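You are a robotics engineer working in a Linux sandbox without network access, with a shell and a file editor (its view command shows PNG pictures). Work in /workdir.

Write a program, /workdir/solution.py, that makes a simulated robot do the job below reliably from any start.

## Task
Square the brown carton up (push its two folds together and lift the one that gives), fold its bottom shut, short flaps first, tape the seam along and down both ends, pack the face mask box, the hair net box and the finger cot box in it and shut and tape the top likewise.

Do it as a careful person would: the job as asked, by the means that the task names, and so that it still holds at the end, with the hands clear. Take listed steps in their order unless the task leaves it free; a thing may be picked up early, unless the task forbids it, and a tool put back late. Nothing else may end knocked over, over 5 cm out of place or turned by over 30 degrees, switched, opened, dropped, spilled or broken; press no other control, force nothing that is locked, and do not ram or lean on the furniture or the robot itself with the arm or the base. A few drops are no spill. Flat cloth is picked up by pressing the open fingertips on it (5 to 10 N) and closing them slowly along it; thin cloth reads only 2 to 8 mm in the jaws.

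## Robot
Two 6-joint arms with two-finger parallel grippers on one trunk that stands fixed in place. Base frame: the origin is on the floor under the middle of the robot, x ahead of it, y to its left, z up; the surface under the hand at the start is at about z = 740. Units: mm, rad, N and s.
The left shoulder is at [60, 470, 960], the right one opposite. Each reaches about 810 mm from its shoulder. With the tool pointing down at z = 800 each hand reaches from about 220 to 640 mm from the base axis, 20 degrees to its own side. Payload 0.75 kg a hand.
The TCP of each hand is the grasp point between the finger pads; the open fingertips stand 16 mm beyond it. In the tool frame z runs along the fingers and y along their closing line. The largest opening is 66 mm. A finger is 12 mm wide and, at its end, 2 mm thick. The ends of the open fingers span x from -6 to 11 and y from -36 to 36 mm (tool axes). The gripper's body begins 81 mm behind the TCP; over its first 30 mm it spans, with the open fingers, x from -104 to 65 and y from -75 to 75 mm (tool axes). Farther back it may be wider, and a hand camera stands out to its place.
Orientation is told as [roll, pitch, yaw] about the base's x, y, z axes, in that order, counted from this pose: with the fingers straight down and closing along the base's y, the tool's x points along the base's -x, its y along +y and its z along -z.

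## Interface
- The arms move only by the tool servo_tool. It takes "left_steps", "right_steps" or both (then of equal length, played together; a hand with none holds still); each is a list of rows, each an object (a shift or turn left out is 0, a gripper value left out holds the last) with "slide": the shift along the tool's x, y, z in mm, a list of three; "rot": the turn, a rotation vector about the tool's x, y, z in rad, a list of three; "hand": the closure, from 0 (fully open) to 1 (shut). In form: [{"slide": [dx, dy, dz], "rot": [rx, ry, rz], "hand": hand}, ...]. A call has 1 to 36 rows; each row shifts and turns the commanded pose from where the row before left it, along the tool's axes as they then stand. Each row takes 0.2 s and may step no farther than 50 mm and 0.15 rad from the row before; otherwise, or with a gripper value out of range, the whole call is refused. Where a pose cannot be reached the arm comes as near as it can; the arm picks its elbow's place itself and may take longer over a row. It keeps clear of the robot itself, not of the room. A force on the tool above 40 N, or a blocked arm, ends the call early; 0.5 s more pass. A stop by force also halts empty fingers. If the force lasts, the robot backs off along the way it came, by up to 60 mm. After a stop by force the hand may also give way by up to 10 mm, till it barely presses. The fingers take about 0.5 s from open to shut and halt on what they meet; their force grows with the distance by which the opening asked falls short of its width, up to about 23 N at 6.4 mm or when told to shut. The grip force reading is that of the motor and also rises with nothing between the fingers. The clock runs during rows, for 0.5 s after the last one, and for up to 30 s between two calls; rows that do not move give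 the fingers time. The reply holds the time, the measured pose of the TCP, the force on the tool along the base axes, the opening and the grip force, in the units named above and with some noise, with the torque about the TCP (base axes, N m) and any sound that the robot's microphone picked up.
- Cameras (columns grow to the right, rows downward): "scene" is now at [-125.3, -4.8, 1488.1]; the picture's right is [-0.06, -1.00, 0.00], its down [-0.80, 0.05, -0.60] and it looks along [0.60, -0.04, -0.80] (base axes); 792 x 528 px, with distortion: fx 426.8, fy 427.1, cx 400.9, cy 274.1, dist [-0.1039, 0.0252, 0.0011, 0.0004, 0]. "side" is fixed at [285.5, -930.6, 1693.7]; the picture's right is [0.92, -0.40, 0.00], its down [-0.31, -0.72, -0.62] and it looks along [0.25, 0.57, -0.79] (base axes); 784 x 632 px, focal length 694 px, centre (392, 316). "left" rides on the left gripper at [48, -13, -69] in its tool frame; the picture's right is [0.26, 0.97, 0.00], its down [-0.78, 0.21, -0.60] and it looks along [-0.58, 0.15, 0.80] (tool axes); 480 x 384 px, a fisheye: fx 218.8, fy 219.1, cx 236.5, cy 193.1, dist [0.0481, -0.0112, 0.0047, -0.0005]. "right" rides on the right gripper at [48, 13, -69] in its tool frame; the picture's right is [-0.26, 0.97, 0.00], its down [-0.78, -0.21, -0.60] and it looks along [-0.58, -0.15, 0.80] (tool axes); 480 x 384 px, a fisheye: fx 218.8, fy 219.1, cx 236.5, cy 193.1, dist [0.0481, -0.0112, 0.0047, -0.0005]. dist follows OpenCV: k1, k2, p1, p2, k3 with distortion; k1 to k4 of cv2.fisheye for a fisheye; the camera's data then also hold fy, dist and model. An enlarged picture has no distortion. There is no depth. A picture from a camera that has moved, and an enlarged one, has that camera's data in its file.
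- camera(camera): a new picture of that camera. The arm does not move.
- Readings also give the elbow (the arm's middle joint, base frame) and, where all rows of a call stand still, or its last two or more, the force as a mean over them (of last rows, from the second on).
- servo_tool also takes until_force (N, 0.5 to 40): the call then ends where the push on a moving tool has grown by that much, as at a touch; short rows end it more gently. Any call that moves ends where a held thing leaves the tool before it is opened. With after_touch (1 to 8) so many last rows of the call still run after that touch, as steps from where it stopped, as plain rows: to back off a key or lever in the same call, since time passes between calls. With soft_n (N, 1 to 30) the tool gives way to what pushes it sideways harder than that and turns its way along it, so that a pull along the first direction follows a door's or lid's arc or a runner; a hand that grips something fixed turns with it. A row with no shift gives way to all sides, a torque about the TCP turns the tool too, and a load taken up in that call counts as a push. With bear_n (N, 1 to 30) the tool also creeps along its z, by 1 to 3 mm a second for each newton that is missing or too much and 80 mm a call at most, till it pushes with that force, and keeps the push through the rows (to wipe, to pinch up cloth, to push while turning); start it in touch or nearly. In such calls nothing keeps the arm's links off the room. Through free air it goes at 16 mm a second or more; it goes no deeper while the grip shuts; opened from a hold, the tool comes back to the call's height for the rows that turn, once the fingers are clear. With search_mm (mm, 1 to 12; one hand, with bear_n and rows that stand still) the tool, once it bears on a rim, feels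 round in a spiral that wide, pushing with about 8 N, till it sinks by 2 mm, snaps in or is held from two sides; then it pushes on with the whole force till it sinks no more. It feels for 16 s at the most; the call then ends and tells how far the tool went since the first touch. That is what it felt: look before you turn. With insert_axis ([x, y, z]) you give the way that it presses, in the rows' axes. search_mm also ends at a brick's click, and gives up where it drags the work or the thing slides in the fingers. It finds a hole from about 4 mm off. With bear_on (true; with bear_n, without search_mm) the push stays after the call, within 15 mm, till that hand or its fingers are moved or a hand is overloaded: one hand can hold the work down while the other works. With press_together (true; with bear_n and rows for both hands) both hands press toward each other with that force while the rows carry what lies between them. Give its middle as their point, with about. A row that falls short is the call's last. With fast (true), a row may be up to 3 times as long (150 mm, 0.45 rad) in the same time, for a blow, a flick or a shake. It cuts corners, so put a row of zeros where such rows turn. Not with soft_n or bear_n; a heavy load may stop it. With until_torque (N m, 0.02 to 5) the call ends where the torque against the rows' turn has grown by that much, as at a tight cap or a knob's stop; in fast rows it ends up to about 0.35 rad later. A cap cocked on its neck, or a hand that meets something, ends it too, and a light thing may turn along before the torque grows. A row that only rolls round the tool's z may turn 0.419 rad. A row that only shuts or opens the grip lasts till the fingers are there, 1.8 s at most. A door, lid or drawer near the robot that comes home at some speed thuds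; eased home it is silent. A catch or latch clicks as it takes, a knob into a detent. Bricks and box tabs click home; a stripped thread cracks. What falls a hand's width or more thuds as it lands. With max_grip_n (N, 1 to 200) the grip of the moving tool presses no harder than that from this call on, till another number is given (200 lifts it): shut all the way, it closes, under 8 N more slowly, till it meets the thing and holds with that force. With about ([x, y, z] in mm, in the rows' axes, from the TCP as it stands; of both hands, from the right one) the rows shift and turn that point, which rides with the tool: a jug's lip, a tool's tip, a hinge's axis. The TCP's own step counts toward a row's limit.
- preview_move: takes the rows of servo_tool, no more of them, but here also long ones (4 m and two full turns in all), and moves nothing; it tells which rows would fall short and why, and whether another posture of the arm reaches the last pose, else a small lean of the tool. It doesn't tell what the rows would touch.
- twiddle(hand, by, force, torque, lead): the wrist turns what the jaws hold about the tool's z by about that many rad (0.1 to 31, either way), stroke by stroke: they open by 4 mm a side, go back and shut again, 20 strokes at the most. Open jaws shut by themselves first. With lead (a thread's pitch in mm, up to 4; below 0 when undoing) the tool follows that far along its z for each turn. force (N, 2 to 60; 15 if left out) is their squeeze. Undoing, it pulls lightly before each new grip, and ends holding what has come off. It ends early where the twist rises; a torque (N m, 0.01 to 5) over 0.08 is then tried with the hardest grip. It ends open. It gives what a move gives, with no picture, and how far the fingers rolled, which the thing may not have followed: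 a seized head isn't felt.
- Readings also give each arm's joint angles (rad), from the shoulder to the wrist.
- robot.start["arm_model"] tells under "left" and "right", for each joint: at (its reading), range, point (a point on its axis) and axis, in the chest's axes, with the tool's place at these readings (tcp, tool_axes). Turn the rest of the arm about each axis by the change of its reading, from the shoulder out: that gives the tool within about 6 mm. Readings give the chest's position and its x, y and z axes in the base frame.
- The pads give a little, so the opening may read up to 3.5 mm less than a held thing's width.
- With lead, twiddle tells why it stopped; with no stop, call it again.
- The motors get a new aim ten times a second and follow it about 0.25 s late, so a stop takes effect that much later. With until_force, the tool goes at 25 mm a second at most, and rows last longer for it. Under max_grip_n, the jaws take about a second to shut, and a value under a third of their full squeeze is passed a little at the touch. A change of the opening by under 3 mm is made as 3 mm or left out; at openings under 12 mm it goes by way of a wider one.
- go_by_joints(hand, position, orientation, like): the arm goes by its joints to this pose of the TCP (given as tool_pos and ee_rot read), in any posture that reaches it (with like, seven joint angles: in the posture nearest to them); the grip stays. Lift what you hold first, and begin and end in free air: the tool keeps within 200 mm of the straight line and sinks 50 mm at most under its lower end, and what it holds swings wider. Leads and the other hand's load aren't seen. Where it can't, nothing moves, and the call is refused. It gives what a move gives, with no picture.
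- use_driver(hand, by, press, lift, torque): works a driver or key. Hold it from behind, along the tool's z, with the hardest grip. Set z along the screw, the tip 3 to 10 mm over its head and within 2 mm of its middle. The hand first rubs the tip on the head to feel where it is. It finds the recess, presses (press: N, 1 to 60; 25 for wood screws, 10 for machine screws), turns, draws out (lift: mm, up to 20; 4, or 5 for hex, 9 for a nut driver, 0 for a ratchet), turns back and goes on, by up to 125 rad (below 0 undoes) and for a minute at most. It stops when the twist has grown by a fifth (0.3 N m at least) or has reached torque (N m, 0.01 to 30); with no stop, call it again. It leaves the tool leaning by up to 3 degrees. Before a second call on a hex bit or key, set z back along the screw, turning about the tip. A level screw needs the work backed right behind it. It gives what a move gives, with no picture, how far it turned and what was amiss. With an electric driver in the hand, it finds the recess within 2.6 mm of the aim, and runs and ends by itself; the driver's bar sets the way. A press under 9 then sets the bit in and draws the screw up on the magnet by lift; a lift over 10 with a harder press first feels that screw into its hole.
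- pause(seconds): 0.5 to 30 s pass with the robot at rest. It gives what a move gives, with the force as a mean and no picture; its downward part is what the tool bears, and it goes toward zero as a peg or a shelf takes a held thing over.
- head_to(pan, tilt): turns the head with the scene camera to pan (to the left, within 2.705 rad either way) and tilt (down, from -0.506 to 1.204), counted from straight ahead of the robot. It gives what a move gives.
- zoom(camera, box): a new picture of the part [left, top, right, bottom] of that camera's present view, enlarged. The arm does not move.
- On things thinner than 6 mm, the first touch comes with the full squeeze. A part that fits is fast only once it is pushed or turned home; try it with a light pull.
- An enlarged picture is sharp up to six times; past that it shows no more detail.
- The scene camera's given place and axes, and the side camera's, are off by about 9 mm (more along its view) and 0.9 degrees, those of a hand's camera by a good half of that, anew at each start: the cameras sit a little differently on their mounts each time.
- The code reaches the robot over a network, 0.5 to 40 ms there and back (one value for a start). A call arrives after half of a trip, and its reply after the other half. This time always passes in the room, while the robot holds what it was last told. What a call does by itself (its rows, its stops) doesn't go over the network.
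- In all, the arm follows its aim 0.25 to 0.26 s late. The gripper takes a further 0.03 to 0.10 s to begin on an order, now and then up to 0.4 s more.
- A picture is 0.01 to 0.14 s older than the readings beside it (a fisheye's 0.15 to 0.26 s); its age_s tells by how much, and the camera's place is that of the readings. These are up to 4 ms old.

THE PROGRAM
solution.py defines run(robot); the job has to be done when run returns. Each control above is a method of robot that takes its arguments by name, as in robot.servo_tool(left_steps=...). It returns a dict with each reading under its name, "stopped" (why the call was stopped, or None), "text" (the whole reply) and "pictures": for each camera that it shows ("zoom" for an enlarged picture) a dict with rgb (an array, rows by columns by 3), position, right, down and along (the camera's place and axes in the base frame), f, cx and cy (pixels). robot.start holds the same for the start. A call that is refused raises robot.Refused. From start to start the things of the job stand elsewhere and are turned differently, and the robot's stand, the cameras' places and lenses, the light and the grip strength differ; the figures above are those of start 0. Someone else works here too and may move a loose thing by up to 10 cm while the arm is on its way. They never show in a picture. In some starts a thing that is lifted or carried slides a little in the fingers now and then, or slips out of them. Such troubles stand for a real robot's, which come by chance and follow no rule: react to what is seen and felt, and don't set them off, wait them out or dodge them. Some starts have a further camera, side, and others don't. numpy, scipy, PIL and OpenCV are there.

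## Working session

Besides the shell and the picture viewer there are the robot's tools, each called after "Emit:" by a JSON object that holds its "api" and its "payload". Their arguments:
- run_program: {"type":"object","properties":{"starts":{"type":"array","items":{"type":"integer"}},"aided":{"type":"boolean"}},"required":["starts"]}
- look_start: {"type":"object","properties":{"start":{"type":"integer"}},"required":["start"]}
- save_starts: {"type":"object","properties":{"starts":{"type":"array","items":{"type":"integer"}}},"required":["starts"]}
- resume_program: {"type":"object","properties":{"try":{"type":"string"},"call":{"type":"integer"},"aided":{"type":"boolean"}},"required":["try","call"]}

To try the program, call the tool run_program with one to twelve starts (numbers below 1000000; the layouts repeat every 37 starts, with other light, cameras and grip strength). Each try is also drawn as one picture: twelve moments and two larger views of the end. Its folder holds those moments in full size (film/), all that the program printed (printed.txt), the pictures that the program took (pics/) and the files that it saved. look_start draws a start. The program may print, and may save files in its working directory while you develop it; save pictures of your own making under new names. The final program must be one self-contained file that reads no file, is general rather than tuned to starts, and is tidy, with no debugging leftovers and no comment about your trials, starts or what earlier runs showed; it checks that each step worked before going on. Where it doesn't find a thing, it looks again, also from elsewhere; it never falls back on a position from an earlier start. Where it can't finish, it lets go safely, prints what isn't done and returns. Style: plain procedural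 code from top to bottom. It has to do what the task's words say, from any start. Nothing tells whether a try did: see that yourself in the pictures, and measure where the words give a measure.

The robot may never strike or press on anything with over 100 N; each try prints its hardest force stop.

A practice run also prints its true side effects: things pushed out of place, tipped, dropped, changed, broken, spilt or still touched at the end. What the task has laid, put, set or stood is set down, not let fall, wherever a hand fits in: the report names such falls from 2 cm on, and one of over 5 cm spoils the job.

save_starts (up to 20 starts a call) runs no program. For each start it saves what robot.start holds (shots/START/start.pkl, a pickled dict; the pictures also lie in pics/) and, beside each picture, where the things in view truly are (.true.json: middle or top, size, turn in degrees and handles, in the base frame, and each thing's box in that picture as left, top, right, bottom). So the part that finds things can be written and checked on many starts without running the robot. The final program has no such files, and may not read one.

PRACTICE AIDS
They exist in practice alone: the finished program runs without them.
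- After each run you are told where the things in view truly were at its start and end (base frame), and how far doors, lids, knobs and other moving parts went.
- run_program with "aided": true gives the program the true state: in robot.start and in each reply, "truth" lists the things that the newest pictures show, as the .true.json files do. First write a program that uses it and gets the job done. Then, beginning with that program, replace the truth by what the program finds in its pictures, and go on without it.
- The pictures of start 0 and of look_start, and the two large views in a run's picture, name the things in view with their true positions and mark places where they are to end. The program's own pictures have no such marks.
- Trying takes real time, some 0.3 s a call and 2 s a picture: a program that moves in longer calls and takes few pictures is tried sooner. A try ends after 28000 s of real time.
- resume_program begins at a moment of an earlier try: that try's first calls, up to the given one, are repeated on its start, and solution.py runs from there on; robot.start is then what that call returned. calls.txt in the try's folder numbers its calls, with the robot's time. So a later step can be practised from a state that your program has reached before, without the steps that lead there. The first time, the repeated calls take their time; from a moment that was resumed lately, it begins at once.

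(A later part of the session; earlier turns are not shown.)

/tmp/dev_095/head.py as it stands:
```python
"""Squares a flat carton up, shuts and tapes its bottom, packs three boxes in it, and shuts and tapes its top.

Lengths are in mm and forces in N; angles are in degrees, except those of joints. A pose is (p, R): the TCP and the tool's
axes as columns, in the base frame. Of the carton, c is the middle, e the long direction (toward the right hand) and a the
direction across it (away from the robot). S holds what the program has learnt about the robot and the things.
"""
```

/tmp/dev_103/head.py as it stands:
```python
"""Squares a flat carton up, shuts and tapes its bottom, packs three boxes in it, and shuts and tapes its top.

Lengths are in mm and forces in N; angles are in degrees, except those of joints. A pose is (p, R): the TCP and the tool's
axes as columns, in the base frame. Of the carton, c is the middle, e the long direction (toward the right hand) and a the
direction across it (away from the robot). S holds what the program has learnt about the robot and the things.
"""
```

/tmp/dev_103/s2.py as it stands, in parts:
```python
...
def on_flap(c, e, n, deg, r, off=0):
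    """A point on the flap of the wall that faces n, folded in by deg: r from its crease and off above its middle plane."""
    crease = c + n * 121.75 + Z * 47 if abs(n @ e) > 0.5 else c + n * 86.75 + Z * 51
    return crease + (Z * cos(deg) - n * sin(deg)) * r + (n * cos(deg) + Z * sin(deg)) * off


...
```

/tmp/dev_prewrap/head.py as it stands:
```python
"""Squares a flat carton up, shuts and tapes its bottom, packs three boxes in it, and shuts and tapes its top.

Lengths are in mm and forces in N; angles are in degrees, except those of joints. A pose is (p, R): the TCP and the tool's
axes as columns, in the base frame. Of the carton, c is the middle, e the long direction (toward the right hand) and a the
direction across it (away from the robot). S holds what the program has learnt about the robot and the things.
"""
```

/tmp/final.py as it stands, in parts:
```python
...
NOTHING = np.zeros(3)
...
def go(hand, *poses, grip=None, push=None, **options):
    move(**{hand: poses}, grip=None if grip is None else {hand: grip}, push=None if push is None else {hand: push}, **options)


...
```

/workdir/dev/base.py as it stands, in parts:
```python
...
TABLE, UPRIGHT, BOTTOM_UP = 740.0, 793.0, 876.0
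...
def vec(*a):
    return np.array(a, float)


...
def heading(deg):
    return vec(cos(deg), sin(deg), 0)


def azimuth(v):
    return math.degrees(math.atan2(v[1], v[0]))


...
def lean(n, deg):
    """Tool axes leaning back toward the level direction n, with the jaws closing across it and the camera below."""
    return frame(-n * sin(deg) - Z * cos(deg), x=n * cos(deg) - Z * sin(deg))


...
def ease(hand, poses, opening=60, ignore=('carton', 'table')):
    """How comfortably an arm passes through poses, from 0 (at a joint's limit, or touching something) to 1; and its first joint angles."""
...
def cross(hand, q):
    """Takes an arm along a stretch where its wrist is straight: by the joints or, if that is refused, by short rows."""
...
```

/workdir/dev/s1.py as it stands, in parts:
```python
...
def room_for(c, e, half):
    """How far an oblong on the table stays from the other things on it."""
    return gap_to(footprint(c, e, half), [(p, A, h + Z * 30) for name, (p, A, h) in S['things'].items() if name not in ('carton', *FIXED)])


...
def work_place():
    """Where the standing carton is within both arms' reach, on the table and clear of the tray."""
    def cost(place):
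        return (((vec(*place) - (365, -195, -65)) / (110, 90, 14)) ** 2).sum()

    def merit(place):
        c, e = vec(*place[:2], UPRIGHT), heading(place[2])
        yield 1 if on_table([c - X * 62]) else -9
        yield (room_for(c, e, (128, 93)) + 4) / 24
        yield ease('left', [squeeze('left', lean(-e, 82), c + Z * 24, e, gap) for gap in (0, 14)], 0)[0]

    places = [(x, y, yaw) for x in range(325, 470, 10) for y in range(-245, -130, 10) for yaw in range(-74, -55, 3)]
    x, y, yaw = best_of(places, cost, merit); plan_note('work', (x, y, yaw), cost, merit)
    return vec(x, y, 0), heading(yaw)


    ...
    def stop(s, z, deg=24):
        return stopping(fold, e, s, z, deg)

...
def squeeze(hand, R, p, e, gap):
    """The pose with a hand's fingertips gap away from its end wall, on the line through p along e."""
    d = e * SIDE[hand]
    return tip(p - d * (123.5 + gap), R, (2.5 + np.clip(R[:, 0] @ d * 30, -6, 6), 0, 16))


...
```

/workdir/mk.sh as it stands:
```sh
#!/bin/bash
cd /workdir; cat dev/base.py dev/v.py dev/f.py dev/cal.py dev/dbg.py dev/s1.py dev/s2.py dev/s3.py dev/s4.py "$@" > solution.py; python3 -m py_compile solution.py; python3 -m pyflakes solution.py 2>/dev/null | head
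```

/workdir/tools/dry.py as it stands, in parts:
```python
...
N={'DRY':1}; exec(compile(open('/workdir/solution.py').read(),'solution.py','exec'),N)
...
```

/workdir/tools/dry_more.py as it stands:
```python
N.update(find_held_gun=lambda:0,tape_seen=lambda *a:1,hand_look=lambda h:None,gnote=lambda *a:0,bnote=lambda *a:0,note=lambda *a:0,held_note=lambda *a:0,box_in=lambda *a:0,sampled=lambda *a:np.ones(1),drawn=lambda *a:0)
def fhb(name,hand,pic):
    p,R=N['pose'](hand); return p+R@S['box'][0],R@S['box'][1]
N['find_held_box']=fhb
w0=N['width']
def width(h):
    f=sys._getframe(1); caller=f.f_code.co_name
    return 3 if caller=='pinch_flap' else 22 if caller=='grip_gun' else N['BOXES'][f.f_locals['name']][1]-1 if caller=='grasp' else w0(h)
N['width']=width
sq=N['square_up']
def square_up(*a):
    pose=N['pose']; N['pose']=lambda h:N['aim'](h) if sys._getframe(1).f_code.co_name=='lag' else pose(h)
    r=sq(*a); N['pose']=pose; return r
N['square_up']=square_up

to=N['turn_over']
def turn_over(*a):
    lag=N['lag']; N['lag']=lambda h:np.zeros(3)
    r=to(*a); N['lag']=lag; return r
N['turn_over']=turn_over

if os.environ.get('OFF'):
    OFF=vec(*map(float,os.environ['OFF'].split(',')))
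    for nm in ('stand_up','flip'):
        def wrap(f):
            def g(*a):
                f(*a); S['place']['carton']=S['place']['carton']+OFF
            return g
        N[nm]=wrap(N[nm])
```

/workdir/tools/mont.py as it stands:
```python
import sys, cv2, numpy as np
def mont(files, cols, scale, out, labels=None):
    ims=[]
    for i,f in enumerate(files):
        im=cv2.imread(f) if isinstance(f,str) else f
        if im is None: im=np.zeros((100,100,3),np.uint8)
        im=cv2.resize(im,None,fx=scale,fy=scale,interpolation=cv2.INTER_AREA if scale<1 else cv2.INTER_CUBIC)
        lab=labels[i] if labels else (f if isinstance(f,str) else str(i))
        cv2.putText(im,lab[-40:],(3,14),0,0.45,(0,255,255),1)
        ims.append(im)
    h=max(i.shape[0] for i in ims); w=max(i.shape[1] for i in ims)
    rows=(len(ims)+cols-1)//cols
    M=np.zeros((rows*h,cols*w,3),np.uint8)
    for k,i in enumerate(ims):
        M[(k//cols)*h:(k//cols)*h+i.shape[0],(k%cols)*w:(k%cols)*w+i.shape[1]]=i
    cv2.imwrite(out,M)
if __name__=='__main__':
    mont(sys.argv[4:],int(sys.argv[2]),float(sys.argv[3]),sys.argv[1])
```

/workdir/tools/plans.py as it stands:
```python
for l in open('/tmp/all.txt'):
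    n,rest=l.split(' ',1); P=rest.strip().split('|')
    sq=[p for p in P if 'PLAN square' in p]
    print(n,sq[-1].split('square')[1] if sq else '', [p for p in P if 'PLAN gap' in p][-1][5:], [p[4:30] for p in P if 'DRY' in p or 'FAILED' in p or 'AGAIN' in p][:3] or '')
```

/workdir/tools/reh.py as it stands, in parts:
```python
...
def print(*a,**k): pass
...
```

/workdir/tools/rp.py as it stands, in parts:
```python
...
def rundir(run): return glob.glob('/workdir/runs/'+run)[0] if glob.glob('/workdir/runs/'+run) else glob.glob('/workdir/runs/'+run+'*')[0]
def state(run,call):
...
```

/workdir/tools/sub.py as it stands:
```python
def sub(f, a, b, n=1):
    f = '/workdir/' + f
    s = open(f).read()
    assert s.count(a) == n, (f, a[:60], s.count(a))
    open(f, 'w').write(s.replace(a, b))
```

```bash
cd /workdir && ./mk.sh dev/t1.py && for o in "-8,-8,4" "12,-12,5"; do for l in 17 10; do (OFF=$o SHOW='FAILED,AGAIN,PLAN work' OMP_NUM_THREADS=1 python3 tools/dry.py $l > /tmp/o_${l}_$o.txt 2>&1 &) ; done; done; sleep 70; for f in /tmp/o_1[07]_*.txt; do echo "== $f"; cut -c1-160 $f | head -6; done; W=100 H=40 timeout 490 tools/all.sh 'FAILED,AGAIN,PLAN' > /tmp/all.txt; python3 tools/plans.py | cut -c1-150
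```

```text
== /tmp/o_10_-8,-8,4.txt
== /tmp/o_10_12,-12,5.txt
== /tmp/o_17_-8,-8,4.txt
DRY call 233 l body st5 -32
DRY call 235 l body st5 -21
DRY call 236 l body st5 -25
DRY call 237 l body st5 -21
DRY call 238 l body st5 -16
DRY call 379 l body st9 -21
== /tmp/o_17_12,-12,5.txt
DRY call 234 l body st5 -19
DRY call 387 l body st9 -16
DRY call 389 l body st9 -16
6 PLAN work [325 -225 -71] cost0.43 [1. 0.3 0.3]
27 PLAN work [325 -225 -71] cost0.43 [1. 0.3 0.3]
dry ok 483 calls 888 s
#0  [390 -150 -90 65] cost0.05 [1 1 1 1 1 1 1 1] gap 20 bend 0.30 ['call 35 left jump [ 0.84  ']
#1  [350 -270 -96 65] cost0.11 [1. 1. 0.8 1. 1. 1. 1. 1. ] gap 16 bend 0.31 ['call 489 right jump [-0.33']
#2  [448 -132 -86 65] cost0.11 [1 1 1 1 1 1 1 1] gap 23 bend 0.31 ['call 26 left jump [ 0.76  ']
#3  [450 -150 -96 65] cost0.10 [1 1 1 1 1 1 1 1] gap 26 bend 0.68 
#4  [430 -225 -88 85] cost0.06 [1. 1. 0.9 1. 1. 1. 1. 1. ] gap 20 bend 0.29 
#5  [450 -270 -80 85] cost0.15 [1. 0.2 0.3 0.6 0.7 0.3 0.7 0.9] gap 2 bend 0.31 
#6  [430 -240 -78 65] cost0.05 [1 1 1 1 1 1 1 1] gap 27 bend 0.29 
#7  [350 -240 -96 85] cost0.09 [1. 1. 0.6 0.6 0.8 0.9 1. 1. ] gap 18 bend 0.30 
#8  [410 -210 -96 85] cost0.06 [1. 0.5 0.5 0.6 0.6 1. 1. 0.8] gap 18 bend 0.41 
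#9  [430 -210 -80 65] cost0.02 [1 1 1 1 1 1 1 1] gap 24 bend 0.26 ['call 47 left jump [0.92 0.']
#10  [390 -315 -80 65] cost0.22 [1. 1. 0.3 0.8 1. 0.3 1. 0.9] gap 11 bend 0.26 ['call 68 l body st1 -20', 'call 69 l body st1 -15', 'call 72 l body st
#11  [450 -225 -80 65] cost0.05 [1 1 1 1 1 1 1 1] gap 24 bend 0.22 ['call 47 left jump [0.92 0.']
#12  [390 -255 -88 65] cost0.05 [1. 1. 0.9 1. 1. 1. 1. 0.8] gap 26 bend 0.50 ['call 249 r bracket table 7']
#13  [450 -225 -80 65] cost0.05 [1. 1. 1. 1. 1. 1. 1. 1.] gap 20 bend 0.20 ['call 47 left jump [0.93 0.']
#14  [444 -213 -90 85] cost0.06 [1. 1. 0.6 0.7 1. 1. 1. 0.6] gap 11 bend 0.35 
#15  [473 -202 -78 65] cost0.07 [1 1 1 1 1 1 1 1] gap 45 bend 0.43 
#16  [350 -285 -96 65] cost0.15 [1. 1. 0.8 1. 1. 1. 1. 1. ] gap 16 bend 0.33 
#17  [370 -315 -88 65] cost0.22 [1. 0.6 0.3 1. 1. 0.2 1. 1. ] gap 19 bend 0.50 ['call 384 l body st9 -14']
#18  [390 -195 -88 65] cost0.00 [1. 0.8 0.7 0.5 0.5 1. 1. 0.3] gap 12 bend 0.22 ['call 47 left jump [ 0.93  ']
#19  [490 -264 -80 65] cost0.16 [1. 0.3 0.3 1. 1. 0.4 1. 1. ] gap 30 bend 0.42 ['call 10 l finger table 723', 'call 11 l finger table 721', 'call 12 l
#20  [390 -210 -104 65] cost0.08 [1. 1. 0.8 1. 1. 1. 0.9 1. ] gap 17 bend 0.60 
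#21  [390 -195 -97 65] cost0.03 [1 1 1 1 1 1 1 1] gap 24 bend 0.45 
#22  [430 -210 -80 65] cost0.02 [1 1 1 1 1 1 1 1] gap 23 bend 0.23 ['call 47 left jump [0.92 0.']
#23  [350 -255 -96 105] cost0.19 [1. 0.9 0.7 1. 1. 0.7 1. 1. ] gap 16 bend 0.33 
#24  [450 -195 -72 65] cost0.07 [1. 1. 1. 1. 1. 1. 1. 1.] gap 24 bend 0.25 ['call 47 left jump [ 0.9   ']
#25  [430 -150 -80 65] cost0.06 [1 1 1 1 1 1 1 1] gap 39 bend 0.40 
#26  [435 -217 -72 65] cost0.06 [1. 0.3 0.4 0.2 0.3 0.6 1. 0.6] gap 24 bend 0.23 ['call 26 left jump [0.95 0.']
#27  [448 -225 -80 85] cost0.08 [1. 1. 0.9 1. 1. 1. 1. 0.8] gap 19 bend 0.17 
#28  [448 -206 -78 65] cost0.04 [1 1 1 1 1 1 1 1] gap 33 bend 0.36 
#29  [390 -195 -88 65] cost0.00 [1 1 1 1 1 1 1 1] gap 47 bend 0.49 
#30  [390 -195 -87 65] cost0.00 [1 1 1 1 1 1 1 1] gap 67 bend 0.48 
#31  [350 -270 -96 85] cost0.14 [1. 0.5 0.4 0.5 0.6 0.9 1. 1. ] gap 13 bend 0.33 ['call 10 l finger table 725', 'call 11 l finger table 723', 'call 12
#32  [430 -240 -80 85] cost0.08 [1. 0.9 0.7 0.9 1. 0.9 1. 0.8] gap 18 bend 0.16 ['call 488 right jump [-0.34']
#33  [390 -270 -90 85] cost0.11 [1. 1. 0.5 1. 1. 1. 1. 1. ] gap 26 bend 0.30 
#34  [450 -270 -80 65] cost0.12 [1. 0.2 0.2 0.6 0.7 0.6 1. 0.8] gap 8 bend 0.23 
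#35  [390 -195 -88 65] cost0.00 [1 1 1 1 1 1 1 1] gap 37 bend 0.49 
#36  [390 -255 -90 65] cost0.05 [1 1 1 1 1 1 1 1] gap 21 bend 0.40 
```

```bash
cd /workdir && cat >> tools/dry_more.py <<'E'
if os.environ.get('WORK'):
    WK=vec(*map(float,os.environ['WORK'].split(',')))
    N['work_place']=lambda:(vec(*WK[:2],0),heading(WK[2]))
E
cat > /tmp/w.sh <<'E'
#!/bin/bash
out=$(WORK=$1 OFF=$2 SHOW='FAILED,AGAIN' OMP_NUM_THREADS=1 python3 /workdir/tools/dry.py 17 2>&1 | grep -v "dry ok" | grep -v jump | sed 's/DRY call [0-9]* //' | cut -c1-60 | sort -u | head -5 | tr '\n' '|')
echo "$1 $2: $out"
E
chmod +x /tmp/w.sh; for w in 335,-235,-71 345,-245,-68 355,-255,-68 365,-255,-68; do for o in -4,3,2 -10,-6,4 8,-8,4 6,-6,-3; do echo $w $o; done; done | xargs -P2 -L1 /tmp/w.sh
cat > /tmp/a2.py <<'E'
exec(open('/workdir/tools/rp.py').read())
state('104_start165',149)
for x,y,yaw in ((335,-235,-71),(335,-245,-71),(345,-245,-68),(345,-255,-68),(355,-255,-68),(355,-255,-71),(365,-255,-68),(365,-265,-68)):
    c,e=vec(x,y,UPRIGHT),heading(yaw)
    print(x,y,yaw,round(room_for(c, e, (128, 93))), round(ease('left', [squeeze('left', lean(-e, 82), c + Z * 24, e, gap) for gap in (0, 14)], 0)[0],2))
E
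python3 /tmp/a2.py
```

```text
335,-235,-71 -10,-6,4: l body st10 -14|l body st10 -15|l body st10 -18|l body st10 -19|l body st5 -17|
335,-235,-71 -4,3,2: l body st9 -16|
335,-235,-71 8,-8,4: l body st9 -15|
335,-235,-71 6,-6,-3: 
345,-245,-68 -4,3,2: l body st5 -15|l body st9 -15|
345,-245,-68 -10,-6,4: l body st10 -15|l body st10 -19|l body st10 -20|l body st5 -20|l body st5 -23|
345,-245,-68 8,-8,4: l body st5 -15|l body st9 -17|
345,-245,-68 6,-6,-3: 
355,-255,-68 -4,3,2: l body st9 -15|
355,-255,-68 -10,-6,4: l body st5 -22|l body st9 -15|l body st9 -16|
355,-255,-68 6,-6,-3: 
355,-255,-68 8,-8,4: 
365,-255,-68 -10,-6,4: l body st9 -15|
365,-255,-68 -4,3,2: 
365,-255,-68 8,-8,4: 
365,-255,-68 6,-6,-3: 
335 -235 -71 4 0.83
335 -245 -71 9 0.8
345 -245 -68 7 0.39
345 -255 -68 8 0.37
355 -255 -68 2 0.91
355 -255 -71 5 1
365 -255 -68 3 1
365 -265 -68 13 1
```

```bash
cd /workdir && cat > /tmp/p1.py <<'E'
exec(open('/workdir/tools/sub.py').read())
sub('dev/s1.py',"for x in range(325, 470, 10) for y in range(-245, -130, 10) for yaw in range(-74","for x in range(335, 470, 10) for y in range(-275, -130, 10) for yaw in range(-74")
sub('dev/s1.py',"""        yield (room_for(c, e, (128, 93)) + 4) / 24
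""","""        yield (room_for(c, e, (128, 93)) + 4) / 24
        yield (763 - np.linalg.norm(on_flap(c, e, np.cross(e, Z), 0, 120) - e * 60 - (60, 470, 960))) / 25
""")
E
python3 /tmp/p1.py && ./mk.sh dev/t1.py && W=100 H=40 tools/all.sh 'FAILED,AGAIN,PLAN work' 17 10 5 34 8 31 | cut -c1-250; for w in 365,-265,-68; do for o in -4,3,2 -10,-6,4 8,-8,4 6,-8,-3 ; do echo $w $o; done; done | xargs -P2 -L1 /tmp/w.sh; cat > /tmp/a2.py <<'E'
exec(open('/workdir/tools/rp.py').read())
for run in ('104_start165','093_start54','094_start91','093_start47','095_start121','093_start68'):
    m=[int(l.split()[0]) for l in open(rundir(run)+'/notes.txt') if 'MARK 1' in l][0]
    state(run,m); c,e=work_place(); print(run,c,round(azimuth(e)))
E
python3 /tmp/a2.py
```

```text
#17 6 PLAN work [345 -275 -71] cost1.01 [1. 0.9 0.9 1. ]|dry ok 507 calls 916 s|
#10 DRY call 68 l body st1 -20|DRY call 69 l body st1 -15|DRY call 72 l body st1 -18|DRY call 75 l body st2 -18|DRY call 76 l body st2 -17|6 PLAN work [375 -245 -65] cost0.32 [1 1 1 1]|dry ok 520 calls 930 s|
#5 6 PLAN work [375 -215 -65] cost0.06 [1 1 1 1]|dry ok 497 calls 898 s|
#34 6 PLAN work [375 -215 -65] cost0.06 [1 1 1 1]|dry ok 496 calls 890 s|
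#8 6 PLAN work [375 -195 -65] cost0.01 [1 1 1 1]|dry ok 486 calls 873 s|
#31 DRY call 10 l finger table 725|DRY call 11 l finger table 723|DRY call 12 l finger table 723|6 PLAN work [355 -215 -68] cost0.10 [1 1 1 1]|dry ok 503 calls 900 s|
365,-265,-68 -4,3,2: right limit [-0.25  0.5   1.18  1.47  2.2   0.17]|
365,-265,-68 -10,-6,4: l body st9 -15|right limit [-0.25  0.5   1.18  1.47  2.2   0.17]|
365,-265,-68 8,-8,4: right limit [-0.25  0.5   1.18  1.47  2.2   0.17]|
365,-265,-68 6,-8,-3: right limit [-0.25  0.5   1.18  1.47  2.2   0.17]|
104_start165 [ 375. -265.    0.] -68
093_start54 [ 335. -205.    0.] -71
094_start91 [ 355. -225.    0.] -68
093_start47 [ 375. -235.    0.] -65
095_start121 [ 375. -235.    0.] -65
093_start68 [ 355. -215.    0.] -68
```

```bash
cd /workdir && python3 tools/final.py && python3 -c "import ast;ast.parse(open('solution.py').read())" && wc -l solution.py && awk 'length>140' solution.py | wc -l && cp solution.py /tmp/final_107.py && rm -rf /tmp/dev_107 && cp -r dev /tmp/dev_107 && grep -n "note(\|say(\|truth" solution.py | head
```

```text
/workdir/solution.py 2171 lines, longest 143
undefined set() unused set()
hover unused {'c', 'e'}
2171 solution.py
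1
```

```bash
cd /workdir && awk 'length>140' solution.py; grep -n "S\['gape'\]" dev/s1.py | cut -c1-180
```

```text
    go('left', *[stop(shift - s, z, deg) for s, z, deg in ((16, afloat, 38), (28, 8, 32), (28, 50, 40), (60, 100, 40))], step=20, push=NOTHING)
127:             lambda c, e: [travel(h, on(h, S['place']['carton'], 60 + S['gape']), grip=0) for h in spots])
137:    play(way[-1:], 70 + S['gape'])
214:    lift = touch_table('right', hooking(fold, e, 428, 0, 0), 35 + S['gape']); note('touch %.1f' % lift)
215:    move([stop(-14, 25)], [hook(424, 35 + S['gape'])], grip={'right': 66})
```

```bash
cd /workdir && cat > /tmp/p1.py <<'E'
exec(open('/workdir/tools/sub.py').read())
sub('dev/s1.py',"""    go('left', *[stop(shift - s, z, deg) for s, z, deg in ((16, afloat, 38), (28, 8, 32), (28, 50, 40), (60, 100, 40))], step=20, push=NOTHING)""",
"""    leaving = ((16, afloat, 38), (28, 8, 32), (28, 50, 40), (60, 100, 40))
    go('left', *[stop(shift - s, z, deg) for s, z, deg in leaving], step=20, push=NOTHING)""")
E
python3 /tmp/p1.py && ./mk.sh dev/t1.py && SHOW=FAILED,AGAIN python3 tools/dry.py 3 && python3 tools/final.py && cp solution.py /tmp/final_107.py && rm -rf /tmp/dev_107 && cp -r dev /tmp/dev_107
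```

```text
dry ok 514 calls 918 s
/workdir/solution.py 2172 lines, longest 140
undefined set() unused set()
hover unused {'c', 'e'}
```

Emit:
{"api": "run_program", "payload": {"starts": [174,175,176,177,178,179,180,181,182,183,184,202]}}

```text
start 174: the program ran to its end; ended at 1186 s after 729 calls; force stops 0; side effects: none; picture: runs/107_start174/film.png
truly, at the start (base frame, mm): brown carton middle [410.0, -136.0, 742.0], turned -72.0 degrees; face mask box middle [426.0, 102.0, 765.0], turned 94.0 degrees; brown carton inside top [367.0, -150.0, 828.0], turned -72.0 degrees; hair net box middle [513.0, 108.0, 763.0], turned 94.0 degrees; finger cot box middle [599.0, 115.0, 761.0], turned 94.0 degrees; brown carton left bottom flap middle [313.0, -130.0, 749.0], turned to 0.0 degrees (shut 90.0, open 0.0); brown carton front bottom flap middle [320.0, -165.0, 742.0], turned to 0.0 degrees (shut 90.0, open 0.0); brown carton left wall middle [399.0, -103.0, 749.0], turned to 2.0 degrees (shut 90.0, open 0.0); brown carton left top flap middle [485.0, -76.0, 749.0], turned to 0.0 degrees (shut 90.0, open 0.0); brown carton back bottom flap middle [371.0, -327.0, 752.0], turned to 0.0 degrees (shut 90.0, open 0.0); order tray middle [513.0, 108.0, 745.0], turned 94.0 degrees; brown carton front top flap middle [499.0, -108.0, 742.0], turned to 0.0 degrees (shut 90.0, open 0.0); brown carton back wall middle [461.0, -298.0, 752.0], turned to 178.0 degrees (shut 90.0, open 0.0); brown carton right wall middle [471.0, -332.0, 745.0], turned to 2.0 degrees (shut 90.0, open 0.0); brown carton back top flap middle [550.0, -270.0, 752.0], turned to 0.0 degrees (shut 90.0, open 0.0); brown carton right top flap middle [557.0, -305.0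, 745.0], turned to -0.0 degrees (shut 90.0, open 0.0)
truly, at the end (base frame, mm): brown carton middle [460.0, -166.0, 792.0], turned -70.0 degrees; face mask box middle [366.0, -149.0, 768.0], turned 109.0 degrees; brown carton inside top [379.0, -196.0, 748.0], turned -70.0 degrees; hair net box middle [366.0, -148.0, 808.0], turned 110.0 degrees; finger cot box middle [402.0, -254.0, 764.0], turned -70.0 degrees; red tape gun middle [379.0, -494.0, 769.0], turned -12.0 degrees; brown carton right top flap middle [406.0, -274.0, 839.0], turned to 89.9 degrees (shut 90.0, open 0.0); brown carton right wall middle [422.0, -314.0, 792.0], turned to 87.7 degrees (shut 90.0, open 0.0); brown carton back top flap middle [340.0, -217.0, 843.0], turned to 90.2 degrees (shut 90.0, open 0.0); brown carton back wall middle [300.0, -232.0, 792.0], turned to 92.3 degrees (shut 90.0, open 0.0)
truly, parts that move: brown carton left bottom flap turns from 90 (shut) to 0 (open) degrees: 0 at the start, 0 to 99.7 on the way, 89.7 at the end; brown carton front bottom flap turns from 90 (shut) to 0 (open) degrees: 0 at the start, -1.3 to 90.3 on the way, 90 at the end; brown carton left wall turns from 90 (shut) to 0 (open) degrees: 2 at the start, 2 to 116.6 on the way, 87.7 at the end; brown carton left top flap turns from 90 (shut) to 0 (open) degrees: 0 at the start, 0 to 96.3 on the way, 89.9 at the end; brown carton back bottom flap turns from 90 (shut) to 0 (open) degrees: 0 at the start, -1.5 to 90.3 on the way, 90 at the end; brown carton front top flap turns from 90 (shut) to 0 (open) degrees: 0 at the start, -1.1 to 90.3 on the way, 90.2 at the end; brown carton back wall turns from 90 (shut) to 0 (open) degrees: 178 at the start, 63.4 to 178 on the way, 92.3 at the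 end; brown carton right wall turns from 90 (shut) to 0 (open) degrees: 2 at the start, 2 to 116.6 on the way, 87.7 at the end
The carton is packed and taped shut.

start 175: the program ran to its end; ended at 901 s after 566 calls; force stops 0; side effects: none; picture: runs/107_start175/film.png
truly, at the start (base frame, mm): brown carton middle [384.0, -169.0, 742.0], turned -55.0 degrees; face mask box middle [321.0, 186.0, 765.0], turned 66.0 degrees; brown carton inside top [348.0, -195.0, 828.0], turned -55.0 degrees; hair net box middle [402.0, 151.0, 763.0], turned 66.0 degrees; finger cot box middle [480.0, 116.0, 761.0], turned 66.0 degrees; order tray middle [402.0, 151.0, 745.0], turned 66.0 degrees; brown carton back wall middle [482.0, -308.0, 752.0], turned to 178.0 degrees (shut 90.0, open 0.0); brown carton back bottom flap middle [405.0, -362.0, 752.0], turned to 0.0 degrees (shut 90.0, open 0.0); brown carton right bottom flap middle [428.0, -389.0, 745.0], turned to -0.0 degrees (shut 90.0, open 0.0); brown carton back top flap middle [559.0, -254.0, 752.0], turned to 0.0 degrees (shut 90.0, open 0.0); red tape gun middle [353.0, -517.0, 769.0], turned -7.0 degrees; brown carton left top flap middle [438.0, -89.0, 749.0], turned to 0.0 degrees (shut 90.0, open 0.0); brown carton front bottom flap middle [307.0, -223.0, 742.0], turned to 0.0 degrees (shut 90.0, open 0.0); brown carton left wall middle [364.0, -140.0, 749.0], turned to 2.0 degrees (shut 90.0, open 0.0); brown carton front top flap middle [461.0, -115.0, 742.0], turned to 0.0 degrees (shut 90.0, open 0.0); brown carton left bottom flap middle [290.0, -192.0, 749.0], turned to 0.0 degrees (shut 90.0, open 0.0)
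truly, at the end (base frame, mm): brown carton middle [455.0, -156.0, 792.0], turned -67.0 degrees; face mask box middle [498.0, 256.0, 761.0], turned 135.0 degrees; brown carton inside top [375.0, -190.0, 748.0], turned -67.0 degrees; hair net box middle [402.0, 151.0, 763.0], turned 66.0 degrees; finger cot box middle [480.0, 116.0, 761.0], turned 66.0 degrees; red tape gun middle [354.0, -566.0, 769.0], turned 0.0 degrees; brown carton right top flap middle [425.0, -305.0, 882.0], turned to 0.2 degrees (shut 90.0, open 0.0); brown carton back top flap middle [298.0, -231.0, 886.0], turned to 0.2 degrees (shut 90.0, open 0.0); brown carton right wall middle [425.0, -305.0, 792.0], turned to 87.7 degrees (shut 90.0, open 0.0); brown carton back wall middle [298.0, -231.0, 792.0], turned to 92.3 degrees (shut 90.0, open 0.0); brown carton right bottom flap middle [406.0, -266.0, 746.0], turned to 89.9 degrees (shut 90.0, open 0.0)
truly, parts that move: brown carton back wall turns from 90 (shut) to 0 (open) degrees: 178 at the start, 65.1 to 178 on the way, 92.3 at the end; brown carton back bottom flap turns from 90 (shut) to 0 (open) degrees: 0 at the start, -2.6 to 90.3 on the way, 90.2 at the end; brown carton right bottom flap turns from 90 (shut) to 0 (open) degrees: -0 at the start, -0 to 111 on the way, 89.9 at the end; brown carton back top flap turns from 90 (shut) to 0 (open) degrees: 0 at the start, -0.4 to 2.2 on the way, 0.2 at the end; brown carton left top flap turns from 90 (shut) to 0 (open) degrees: 0 at the start, 0 to 0 on the way, -0 at the end; brown carton front bottom flap turns from 90 (shut) to 0 (open) degrees: 0 at the start, -1.5 to 90.3 on the way, 90.2 at the end; brown carton left wall turns from 90 (shut) to 0 (open) degrees: 2 at the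 start, 2 to 114.9 on the way, 87.7 at the end; brown carton front top flap turns from 90 (shut) to 0 (open) degrees: 0 at the start, -0.9 to 2.8 on the way, 1.2 at the end
Once more, because the face mask box was missed
Once more, because the face mask box was missed
Once more, because the face mask box was missed
Once more, because the face mask box was missed
Once more, because the face mask box was missed
Stopped, because the face mask box was missed
Not done: packing the face mask box, packing the hair net box, packing the finger cot box, folding its top shut, taping its top, taking the hands away

start 176: the program ran to its end; ended at 1199 s after 744 calls; force stops 0; side effects: none; picture: runs/107_start176/film.png
truly, at the start (base frame, mm): face mask box middle [440.0, 201.0, 765.0], turned 90.0 degrees; brown carton inside top [386.0, -133.0, 828.0], turned -78.0 degrees; hair net box middle [528.0, 201.0, 763.0], turned 90.0 degrees; finger cot box middle [614.0, 200.0, 761.0], turned 90.0 degrees; brown carton left bottom flap middle [334.0, -108.0, 749.0], turned to 0.0 degrees (shut 90.0, open 0.0); brown carton front bottom flap middle [338.0, -143.0, 742.0], turned to 0.0 degrees (shut 90.0, open 0.0); brown carton left wall middle [422.0, -89.0, 749.0], turned to 2.0 degrees (shut 90.0, open 0.0); brown carton back bottom flap middle [374.0, -309.0, 752.0], turned to 0.0 degrees (shut 90.0, open 0.0); brown carton back wall middle [466.0, -289.0, 752.0], turned to 178.0 degrees (shut 90.0, open 0.0); brown carton right bottom flap middle [385.0, -343.0, 745.0], turned to -0.0 degrees (shut 90.0, open 0.0); brown carton left top flap middle [510.0, -70.0, 749.0], turned to 0.0 degrees (shut 90.0, open 0.0); brown carton front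 top flap middle [521.0, -103.0, 742.0], turned to 0.0 degrees (shut 90.0, open 0.0); brown carton back top flap middle [557.0, -269.0, 752.0], turned to 0.0 degrees (shut 90.0, open 0.0); brown carton right top flap middle [561.0, -304.0, 745.0], turned to -0.0 degrees (shut 90.0, open 0.0); order tray middle [528.0, 201.0, 745.0], turned 90.0 degrees
truly, at the end (base frame, mm): brown carton middle [460.0, -157.0, 792.0], turned -68.0 degrees; face mask box middle [362.0, -141.0, 768.0], turned 112.0 degrees; brown carton inside top [380.0, -189.0, 748.0], turned -68.0 degrees; hair net box middle [362.0, -141.0, 808.0], turned 111.0 degrees; finger cot box middle [401.0, -246.0, 764.0], turned -68.0 degrees; red tape gun middle [430.0, -489.0, 769.0], turned 10.0 degrees; brown carton right top flap middle [409.0, -266.0, 839.0], turned to 89.9 degrees (shut 90.0, open 0.0); brown carton right wall middle [426.0, -305.0, 792.0], turned to 87.7 degrees (shut 90.0, open 0.0); brown carton back top flap middle [342.0, -211.0, 843.0], turned to 90.2 degrees (shut 90.0, open 0.0); brown carton back wall middle [302.0, -227.0, 792.0], turned to 92.3 degrees (shut 90.0, open 0.0); brown carton right bottom flap middle [409.0, -266.0, 745.0], turned to 89.7 degrees (shut 90.0, open 0.0)
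truly, parts that move: brown carton left bottom flap turns from 90 (shut) to 0 (open) degrees: 0 at the start, 0 to 104.1 on the way, 89.7 at the end; brown carton front bottom flap turns from 90 (shut) to 0 (open) degrees: 0 at the start, -1.3 to 90.3 on the way, 90 at the end; brown carton left wall turns from 90 (shut) to 0 (open) degrees: 2 at the start, 2 to 115.7 on the way, 87.7 at the end; brown carton back bottom flap turns from 90 (shut) to 0 (open) degrees: 0 at the start, -1.5 to 90.3 on the way, 90 at the end; brown carton back wall turns from 90 (shut) to 0 (open) degrees: 178 at the start, 64.3 to 178 on the way, 92.3 at the end; brown carton right bottom flap turns from 90 (shut) to 0 (open) degrees: -0 at the start, -0 to 115.1 on the way, 89.7 at the end; brown carton left top flap turns from 90 (shut) to 0 (open) degrees: 0 at the start, 0 to 97 on the way, 89.9 at the end; brown carton front top flap turns from 90 (shut) to 0 (open) degrees: 0 at the start, -1.5 to 90.3 on the way, 90.2 at the end
The carton is packed and taped shut.

start 177: the program ran to its end; ended at 1284 s after 809 calls; force stops 0; side effects: none; picture: runs/107_start177/film.png
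truly, at the start (base frame, mm): brown carton middle [345.0, -56.0, 742.0], turned -102.0 degrees; face mask box middle [245.0, 227.0, 765.0], turned 91.0 degrees; brown carton inside top [301.0, -47.0, 828.0], turned -102.0 degrees; hair net box middle [333.0, 229.0, 763.0], turned 91.0 degrees; finger cot box middle [419.0, 230.0, 761.0], turned 91.0 degrees; order tray middle [333.0, 229.0, 745.0], turned 91.0 degrees; brown carton left bottom flap middle [264.0, -4.0, 749.0], turned to 0.0 degrees (shut 90.0, open 0.0); brown carton left wall middle [352.0, -22.0, 749.0], turned to 2.0 degrees (shut 90.0, open 0.0); brown carton front bottom flap middle [253.0, -37.0, 742.0], turned to 0.0 degrees (shut 90.0, open 0.0); brown carton left top flap middle [440.0, -40.0, 749.0], turned to 0.0 degrees (shut 90.0, open 0.0); brown carton back bottom flap middle [219.0, -204.0, 752.0], turned to 0.0 degrees (shut 90.0, open 0.0); brown carton front top flap middle [437.0, -75.0, 742.0], turned to 0.0 degrees (shut 90.0, open 0.0); brown carton back wall middle [311.0, -223.0, 752.0], turned to 178.0 degrees (shut 90.0, open 0.0); brown carton right bottom flap middle [216.0, -239.0, 745.0], turned to -0.0 degrees (shut 90.0, open 0.0); brown carton right wall middle [304.0, -257.0, 745.0], turned to 2.0 degrees (shut 90.0, open 0.0); brown carton back top flap middle [403.0, -241.0, 752.0], turned to 0.0 degrees (shut 90.0, open 0.0)
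truly, at the end (base frame, mm): brown carton middle [451.0, -164.0, 792.0], turned -69.0 degrees; face mask box middle [354.0, -149.0, 768.0], turned -69.0 degrees; brown carton inside top [370.0, -195.0, 748.0], turned -69.0 degrees; hair net box middle [352.0, -146.0, 808.0], turned -69.0 degrees; finger cot box middle [392.0, -256.0, 764.0], turned -70.0 degrees; red tape gun middle [383.0, -520.0, 769.0], turned -24.0 degrees; brown carton right top flap middle [398.0, -272.0, 839.0], turned to 89.9 degrees (shut 90.0, open 0.0); brown carton right wall middle [414.0, -312.0, 792.0], turned to 87.7 degrees (shut 90.0, open 0.0); brown carton back top flap middle [332.0, -217.0, 843.0], turned to 90.2 degrees (shut 90.0, open 0.0); brown carton back wall middle [291.0, -232.0, 792.0], turned to 92.3 degrees (shut 90.0, open 0.0); brown carton right bottom flap middle [398.0, -272.0, 745.0], turned to 89.7 degrees (shut 90.0, open 0.0)
truly, parts that move: brown carton left bottom flap turns from 90 (shut) to 0 (open) degrees: 0 at the start, 0 to 100.3 on the way, 89.7 at the end; brown carton left wall turns from 90 (shut) to 0 (open) degrees: 2 at the start, 2 to 116.5 on the way, 87.7 at the end; brown carton front bottom flap turns from 90 (shut) to 0 (open) degrees: 0 at the start, -1.5 to 90.3 on the way, 90 at the end; brown carton left top flap turns from 90 (shut) to 0 (open) degrees: 0 at the start, 0 to 97 on the way, 89.9 at the end; brown carton back bottom flap turns from 90 (shut) to 0 (open) degrees: 0 at the start, -1.5 to 90.3 on the way, 90 at the end; brown carton front top flap turns from 90 (shut) to 0 (open) degrees: 0 at the start, -1 to 90.3 on the way, 90.2 at the end; brown carton back wall turns from 90 (shut) to 0 (open) degrees: 178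 at the start, 63.5 to 178 on the way, 92.3 at the end; brown carton right bottom flap turns from 90 (shut) to 0 (open) degrees: -0 at the start, -0 to 114 on the way, 89.7 at the end
Once more, because the tape gun cannot be seen in the hand
The carton is packed and taped shut.

start 178: the program ran to its end; ended at 1201 s after 738 calls; force stops 0; side effects: none; picture: runs/107_start178/film.png
truly, at the start (base frame, mm): brown carton middle [357.0, -63.0, 742.0], turned -87.0 degrees; face mask box middle [477.0, 194.0, 765.0], turned 120.0 degrees; brown carton inside top [312.0, -65.0, 828.0], turned -87.0 degrees; hair net box middle [553.0, 238.0, 763.0], turned 120.0 degrees; finger cot box middle [628.0, 281.0, 761.0], turned 120.0 degrees; brown carton back wall middle [364.0, -233.0, 752.0], turned to 178.0 degrees (shut 90.0, open 0.0); brown carton back top flap middle [458.0, -229.0, 752.0], turned to 0.0 degrees (shut 90.0, open 0.0); brown carton front top flap middle [450.0, -59.0, 742.0], turned to 0.0 degrees (shut 90.0, open 0.0); brown carton left wall middle [355.0, -28.0, 749.0], turned to 2.0 degrees (shut 90.0, open 0.0); brown carton left top flap middle [445.0, -24.0, 749.0], turned to 0.0 degrees (shut 90.0, open 0.0); brown carton back bottom flap middle [270.0, -237.0, 752.0], turned to 0.0 degrees (shut 90.0, open 0.0); brown carton front bottom flap middle [263.0, -67.0, 742.0], turned to 0.0 degrees (shut 90.0, open 0.0); brown carton left bottom flap middle [265.0, -32.0, 749.0], turned to 0.0 degrees (shut 90.0, open 0.0); red tape gun middle [402.0, -457.0, 769.0], turned -3.0 degrees; order tray middle [553.0, 238.0, 745.0], turned 120.0 degrees
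truly, at the end (base frame, mm): brown carton middle [453.0, -166.0, 792.0], turned -69.0 degrees; face mask box middle [355.0, -148.0, 768.0], turned 110.0 degrees; brown carton inside top [372.0, -197.0, 748.0], turned -69.0 degrees; hair net box middle [355.0, -148.0, 808.0], turned 110.0 degrees; finger cot box middle [394.0, -257.0, 764.0], turned -69.0 degrees; red tape gun middle [388.0, -455.0, 769.0], turned -4.0 degrees; brown carton right top flap middle [399.0, -274.0, 839.0], turned to 89.9 degrees (shut 90.0, open 0.0); brown carton right wall middle [416.0, -314.0, 792.0], turned to 87.7 degrees (shut 90.0, open 0.0); brown carton back top flap middle [333.0, -219.0, 843.0], turned to 90.2 degrees (shut 90.0, open 0.0); brown carton back wall middle [293.0, -234.0, 792.0], turned to 92.3 degrees (shut 90.0, open 0.0); brown carton front top flap middle [412.0, -182.0, 843.0], turned to 90.2 degrees (shut 90.0, open 0.0)
truly, parts that move: brown carton back wall turns from 90 (shut) to 0 (open) degrees: 178 at the start, 64.1 to 178 on the way, 92.3 at the end; brown carton back top flap turns from 90 (shut) to 0 (open) degrees: 0 at the start, -0.6 to 90.3 on the way, 90.2 at the end; brown carton front top flap turns from 90 (shut) to 0 (open) degrees: 0 at the start, -1.6 to 90.3 on the way, 90.2 at the end; brown carton left wall turns from 90 (shut) to 0 (open) degrees: 2 at the start, 2 to 115.9 on the way, 87.7 at the end; brown carton left top flap turns from 90 (shut) to 0 (open) degrees: 0 at the start, 0 to 94.6 on the way, 89.9 at the end; brown carton back bottom flap turns from 90 (shut) to 0 (open) degrees: 0 at the start, -1.6 to 90.3 on the way, 90 at the end; brown carton front bottom flap turns from 90 (shut) to 0 (open) degrees: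 0 at the start, -1.6 to 90.3 on the way, 90 at the end; brown carton left bottom flap turns from 90 (shut) to 0 (open) degrees: 0 at the start, 0 to 98.6 on the way, 89.7 at the end
The carton is packed and taped shut.

start 179: the program ran to its end; ended at 1229 s after 731 calls; force stops 0; side effects: none; picture: runs/107_start179/film.png
truly, at the start (base frame, mm): face mask box middle [520.0, 105.0, 765.0], turned -76.0 degrees; brown carton inside top [361.0, -202.0, 828.0], turned -116.0 degrees; hair net box middle [435.0, 84.0, 763.0], turned -76.0 degrees; finger cot box middle [351.0, 64.0, 761.0], turned -76.0 degrees; brown carton left wall middle [416.0, -190.0, 749.0], turned to 2.0 degrees (shut 90.0, open 0.0); brown carton back wall middle [325.0, -374.0, 752.0], turned to 178.0 degrees (shut 90.0, open 0.0); brown carton front top flap middle [484.0, -264.0, 742.0], turned to 0.0 degrees (shut 90.0, open 0.0); brown carton left top flap middle [497.0, -230.0, 749.0], turned to 0.0 degrees (shut 90.0, open 0.0); brown carton back top flap middle [409.0, -416.0, 752.0], turned to 0.0 degrees (shut 90.0, open 0.0); brown carton front bottom flap middle [316.0, -180.0, 742.0], turned to 0.0 degrees (shut 90.0, open 0.0); brown carton left bottom flap middle [336.0, -150.0, 749.0], turned to 0.0 degrees (shut 90.0, open 0.0); brown carton back bottom flap middle [241.0, -332.0, 752.0], turned to 0.0 degrees (shut 90.0, open 0.0); order tray middle [435.0, 84.0, 745.0], turned -76.0 degrees; red tape gun middle [376.0, -620.0, 769.0], turned 13.0 degrees
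truly, at the end (base frame, mm): brown carton middle [443.0, -185.0, 792.0], turned -72.0 degrees; face mask box middle [347.0, -163.0, 768.0], turned -73.0 degrees; brown carton inside top [360.0, -212.0, 748.0], turned -72.0 degrees; hair net box middle [347.0, -163.0, 808.0], turned -72.0 degrees; finger cot box middle [382.0, -275.0, 764.0], turned 108.0 degrees; red tape gun middle [364.0, -626.0, 769.0], turned 13.0 degrees; brown carton right top flap middle [384.0, -290.0, 839.0], turned to 89.9 degrees (shut 90.0, open 0.0); brown carton right wall middle [399.0, -331.0, 792.0], turned to 87.7 degrees (shut 90.0, open 0.0); brown carton back top flap middle [321.0, -231.0, 843.0], turned to 90.2 degrees (shut 90.0, open 0.0); brown carton back wall middle [280.0, -245.0, 792.0], turned to 92.3 degrees (shut 90.0, open 0.0); brown carton front top flap middle [402.0, -198.0, 843.0], turned to 90.2 degrees (shut 90.0, open 0.0)
truly, parts that move: brown carton left wall turns from 90 (shut) to 0 (open) degrees: 2 at the start, 2 to 116.7 on the way, 87.7 at the end; brown carton back wall turns from 90 (shut) to 0 (open) degrees: 178 at the start, 63.3 to 178 on the way, 92.3 at the end; brown carton front top flap turns from 90 (shut) to 0 (open) degrees: 0 at the start, -1.7 to 90.3 on the way, 90.2 at the end; brown carton left top flap turns from 90 (shut) to 0 (open) degrees: 0 at the start, 0 to 97 on the way, 89.9 at the end; brown carton back top flap turns from 90 (shut) to 0 (open) degrees: 0 at the start, -1.1 to 90.3 on the way, 90.2 at the end; brown carton front bottom flap turns from 90 (shut) to 0 (open) degrees: 0 at the start, -1.3 to 90.3 on the way, 90 at the end; brown carton left bottom flap turns from 90 (shut) to 0 (open) degrees: 0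 at the start, 0 to 100.7 on the way, 89.7 at the end; brown carton back bottom flap turns from 90 (shut) to 0 (open) degrees: 0 at the start, -1.8 to 90.3 on the way, 90 at the end
The carton is packed and taped shut.

start 180: the program ran to its end; ended at 1224 s after 752 calls; force stops 0; side effects: none; picture: runs/107_start180/film.png
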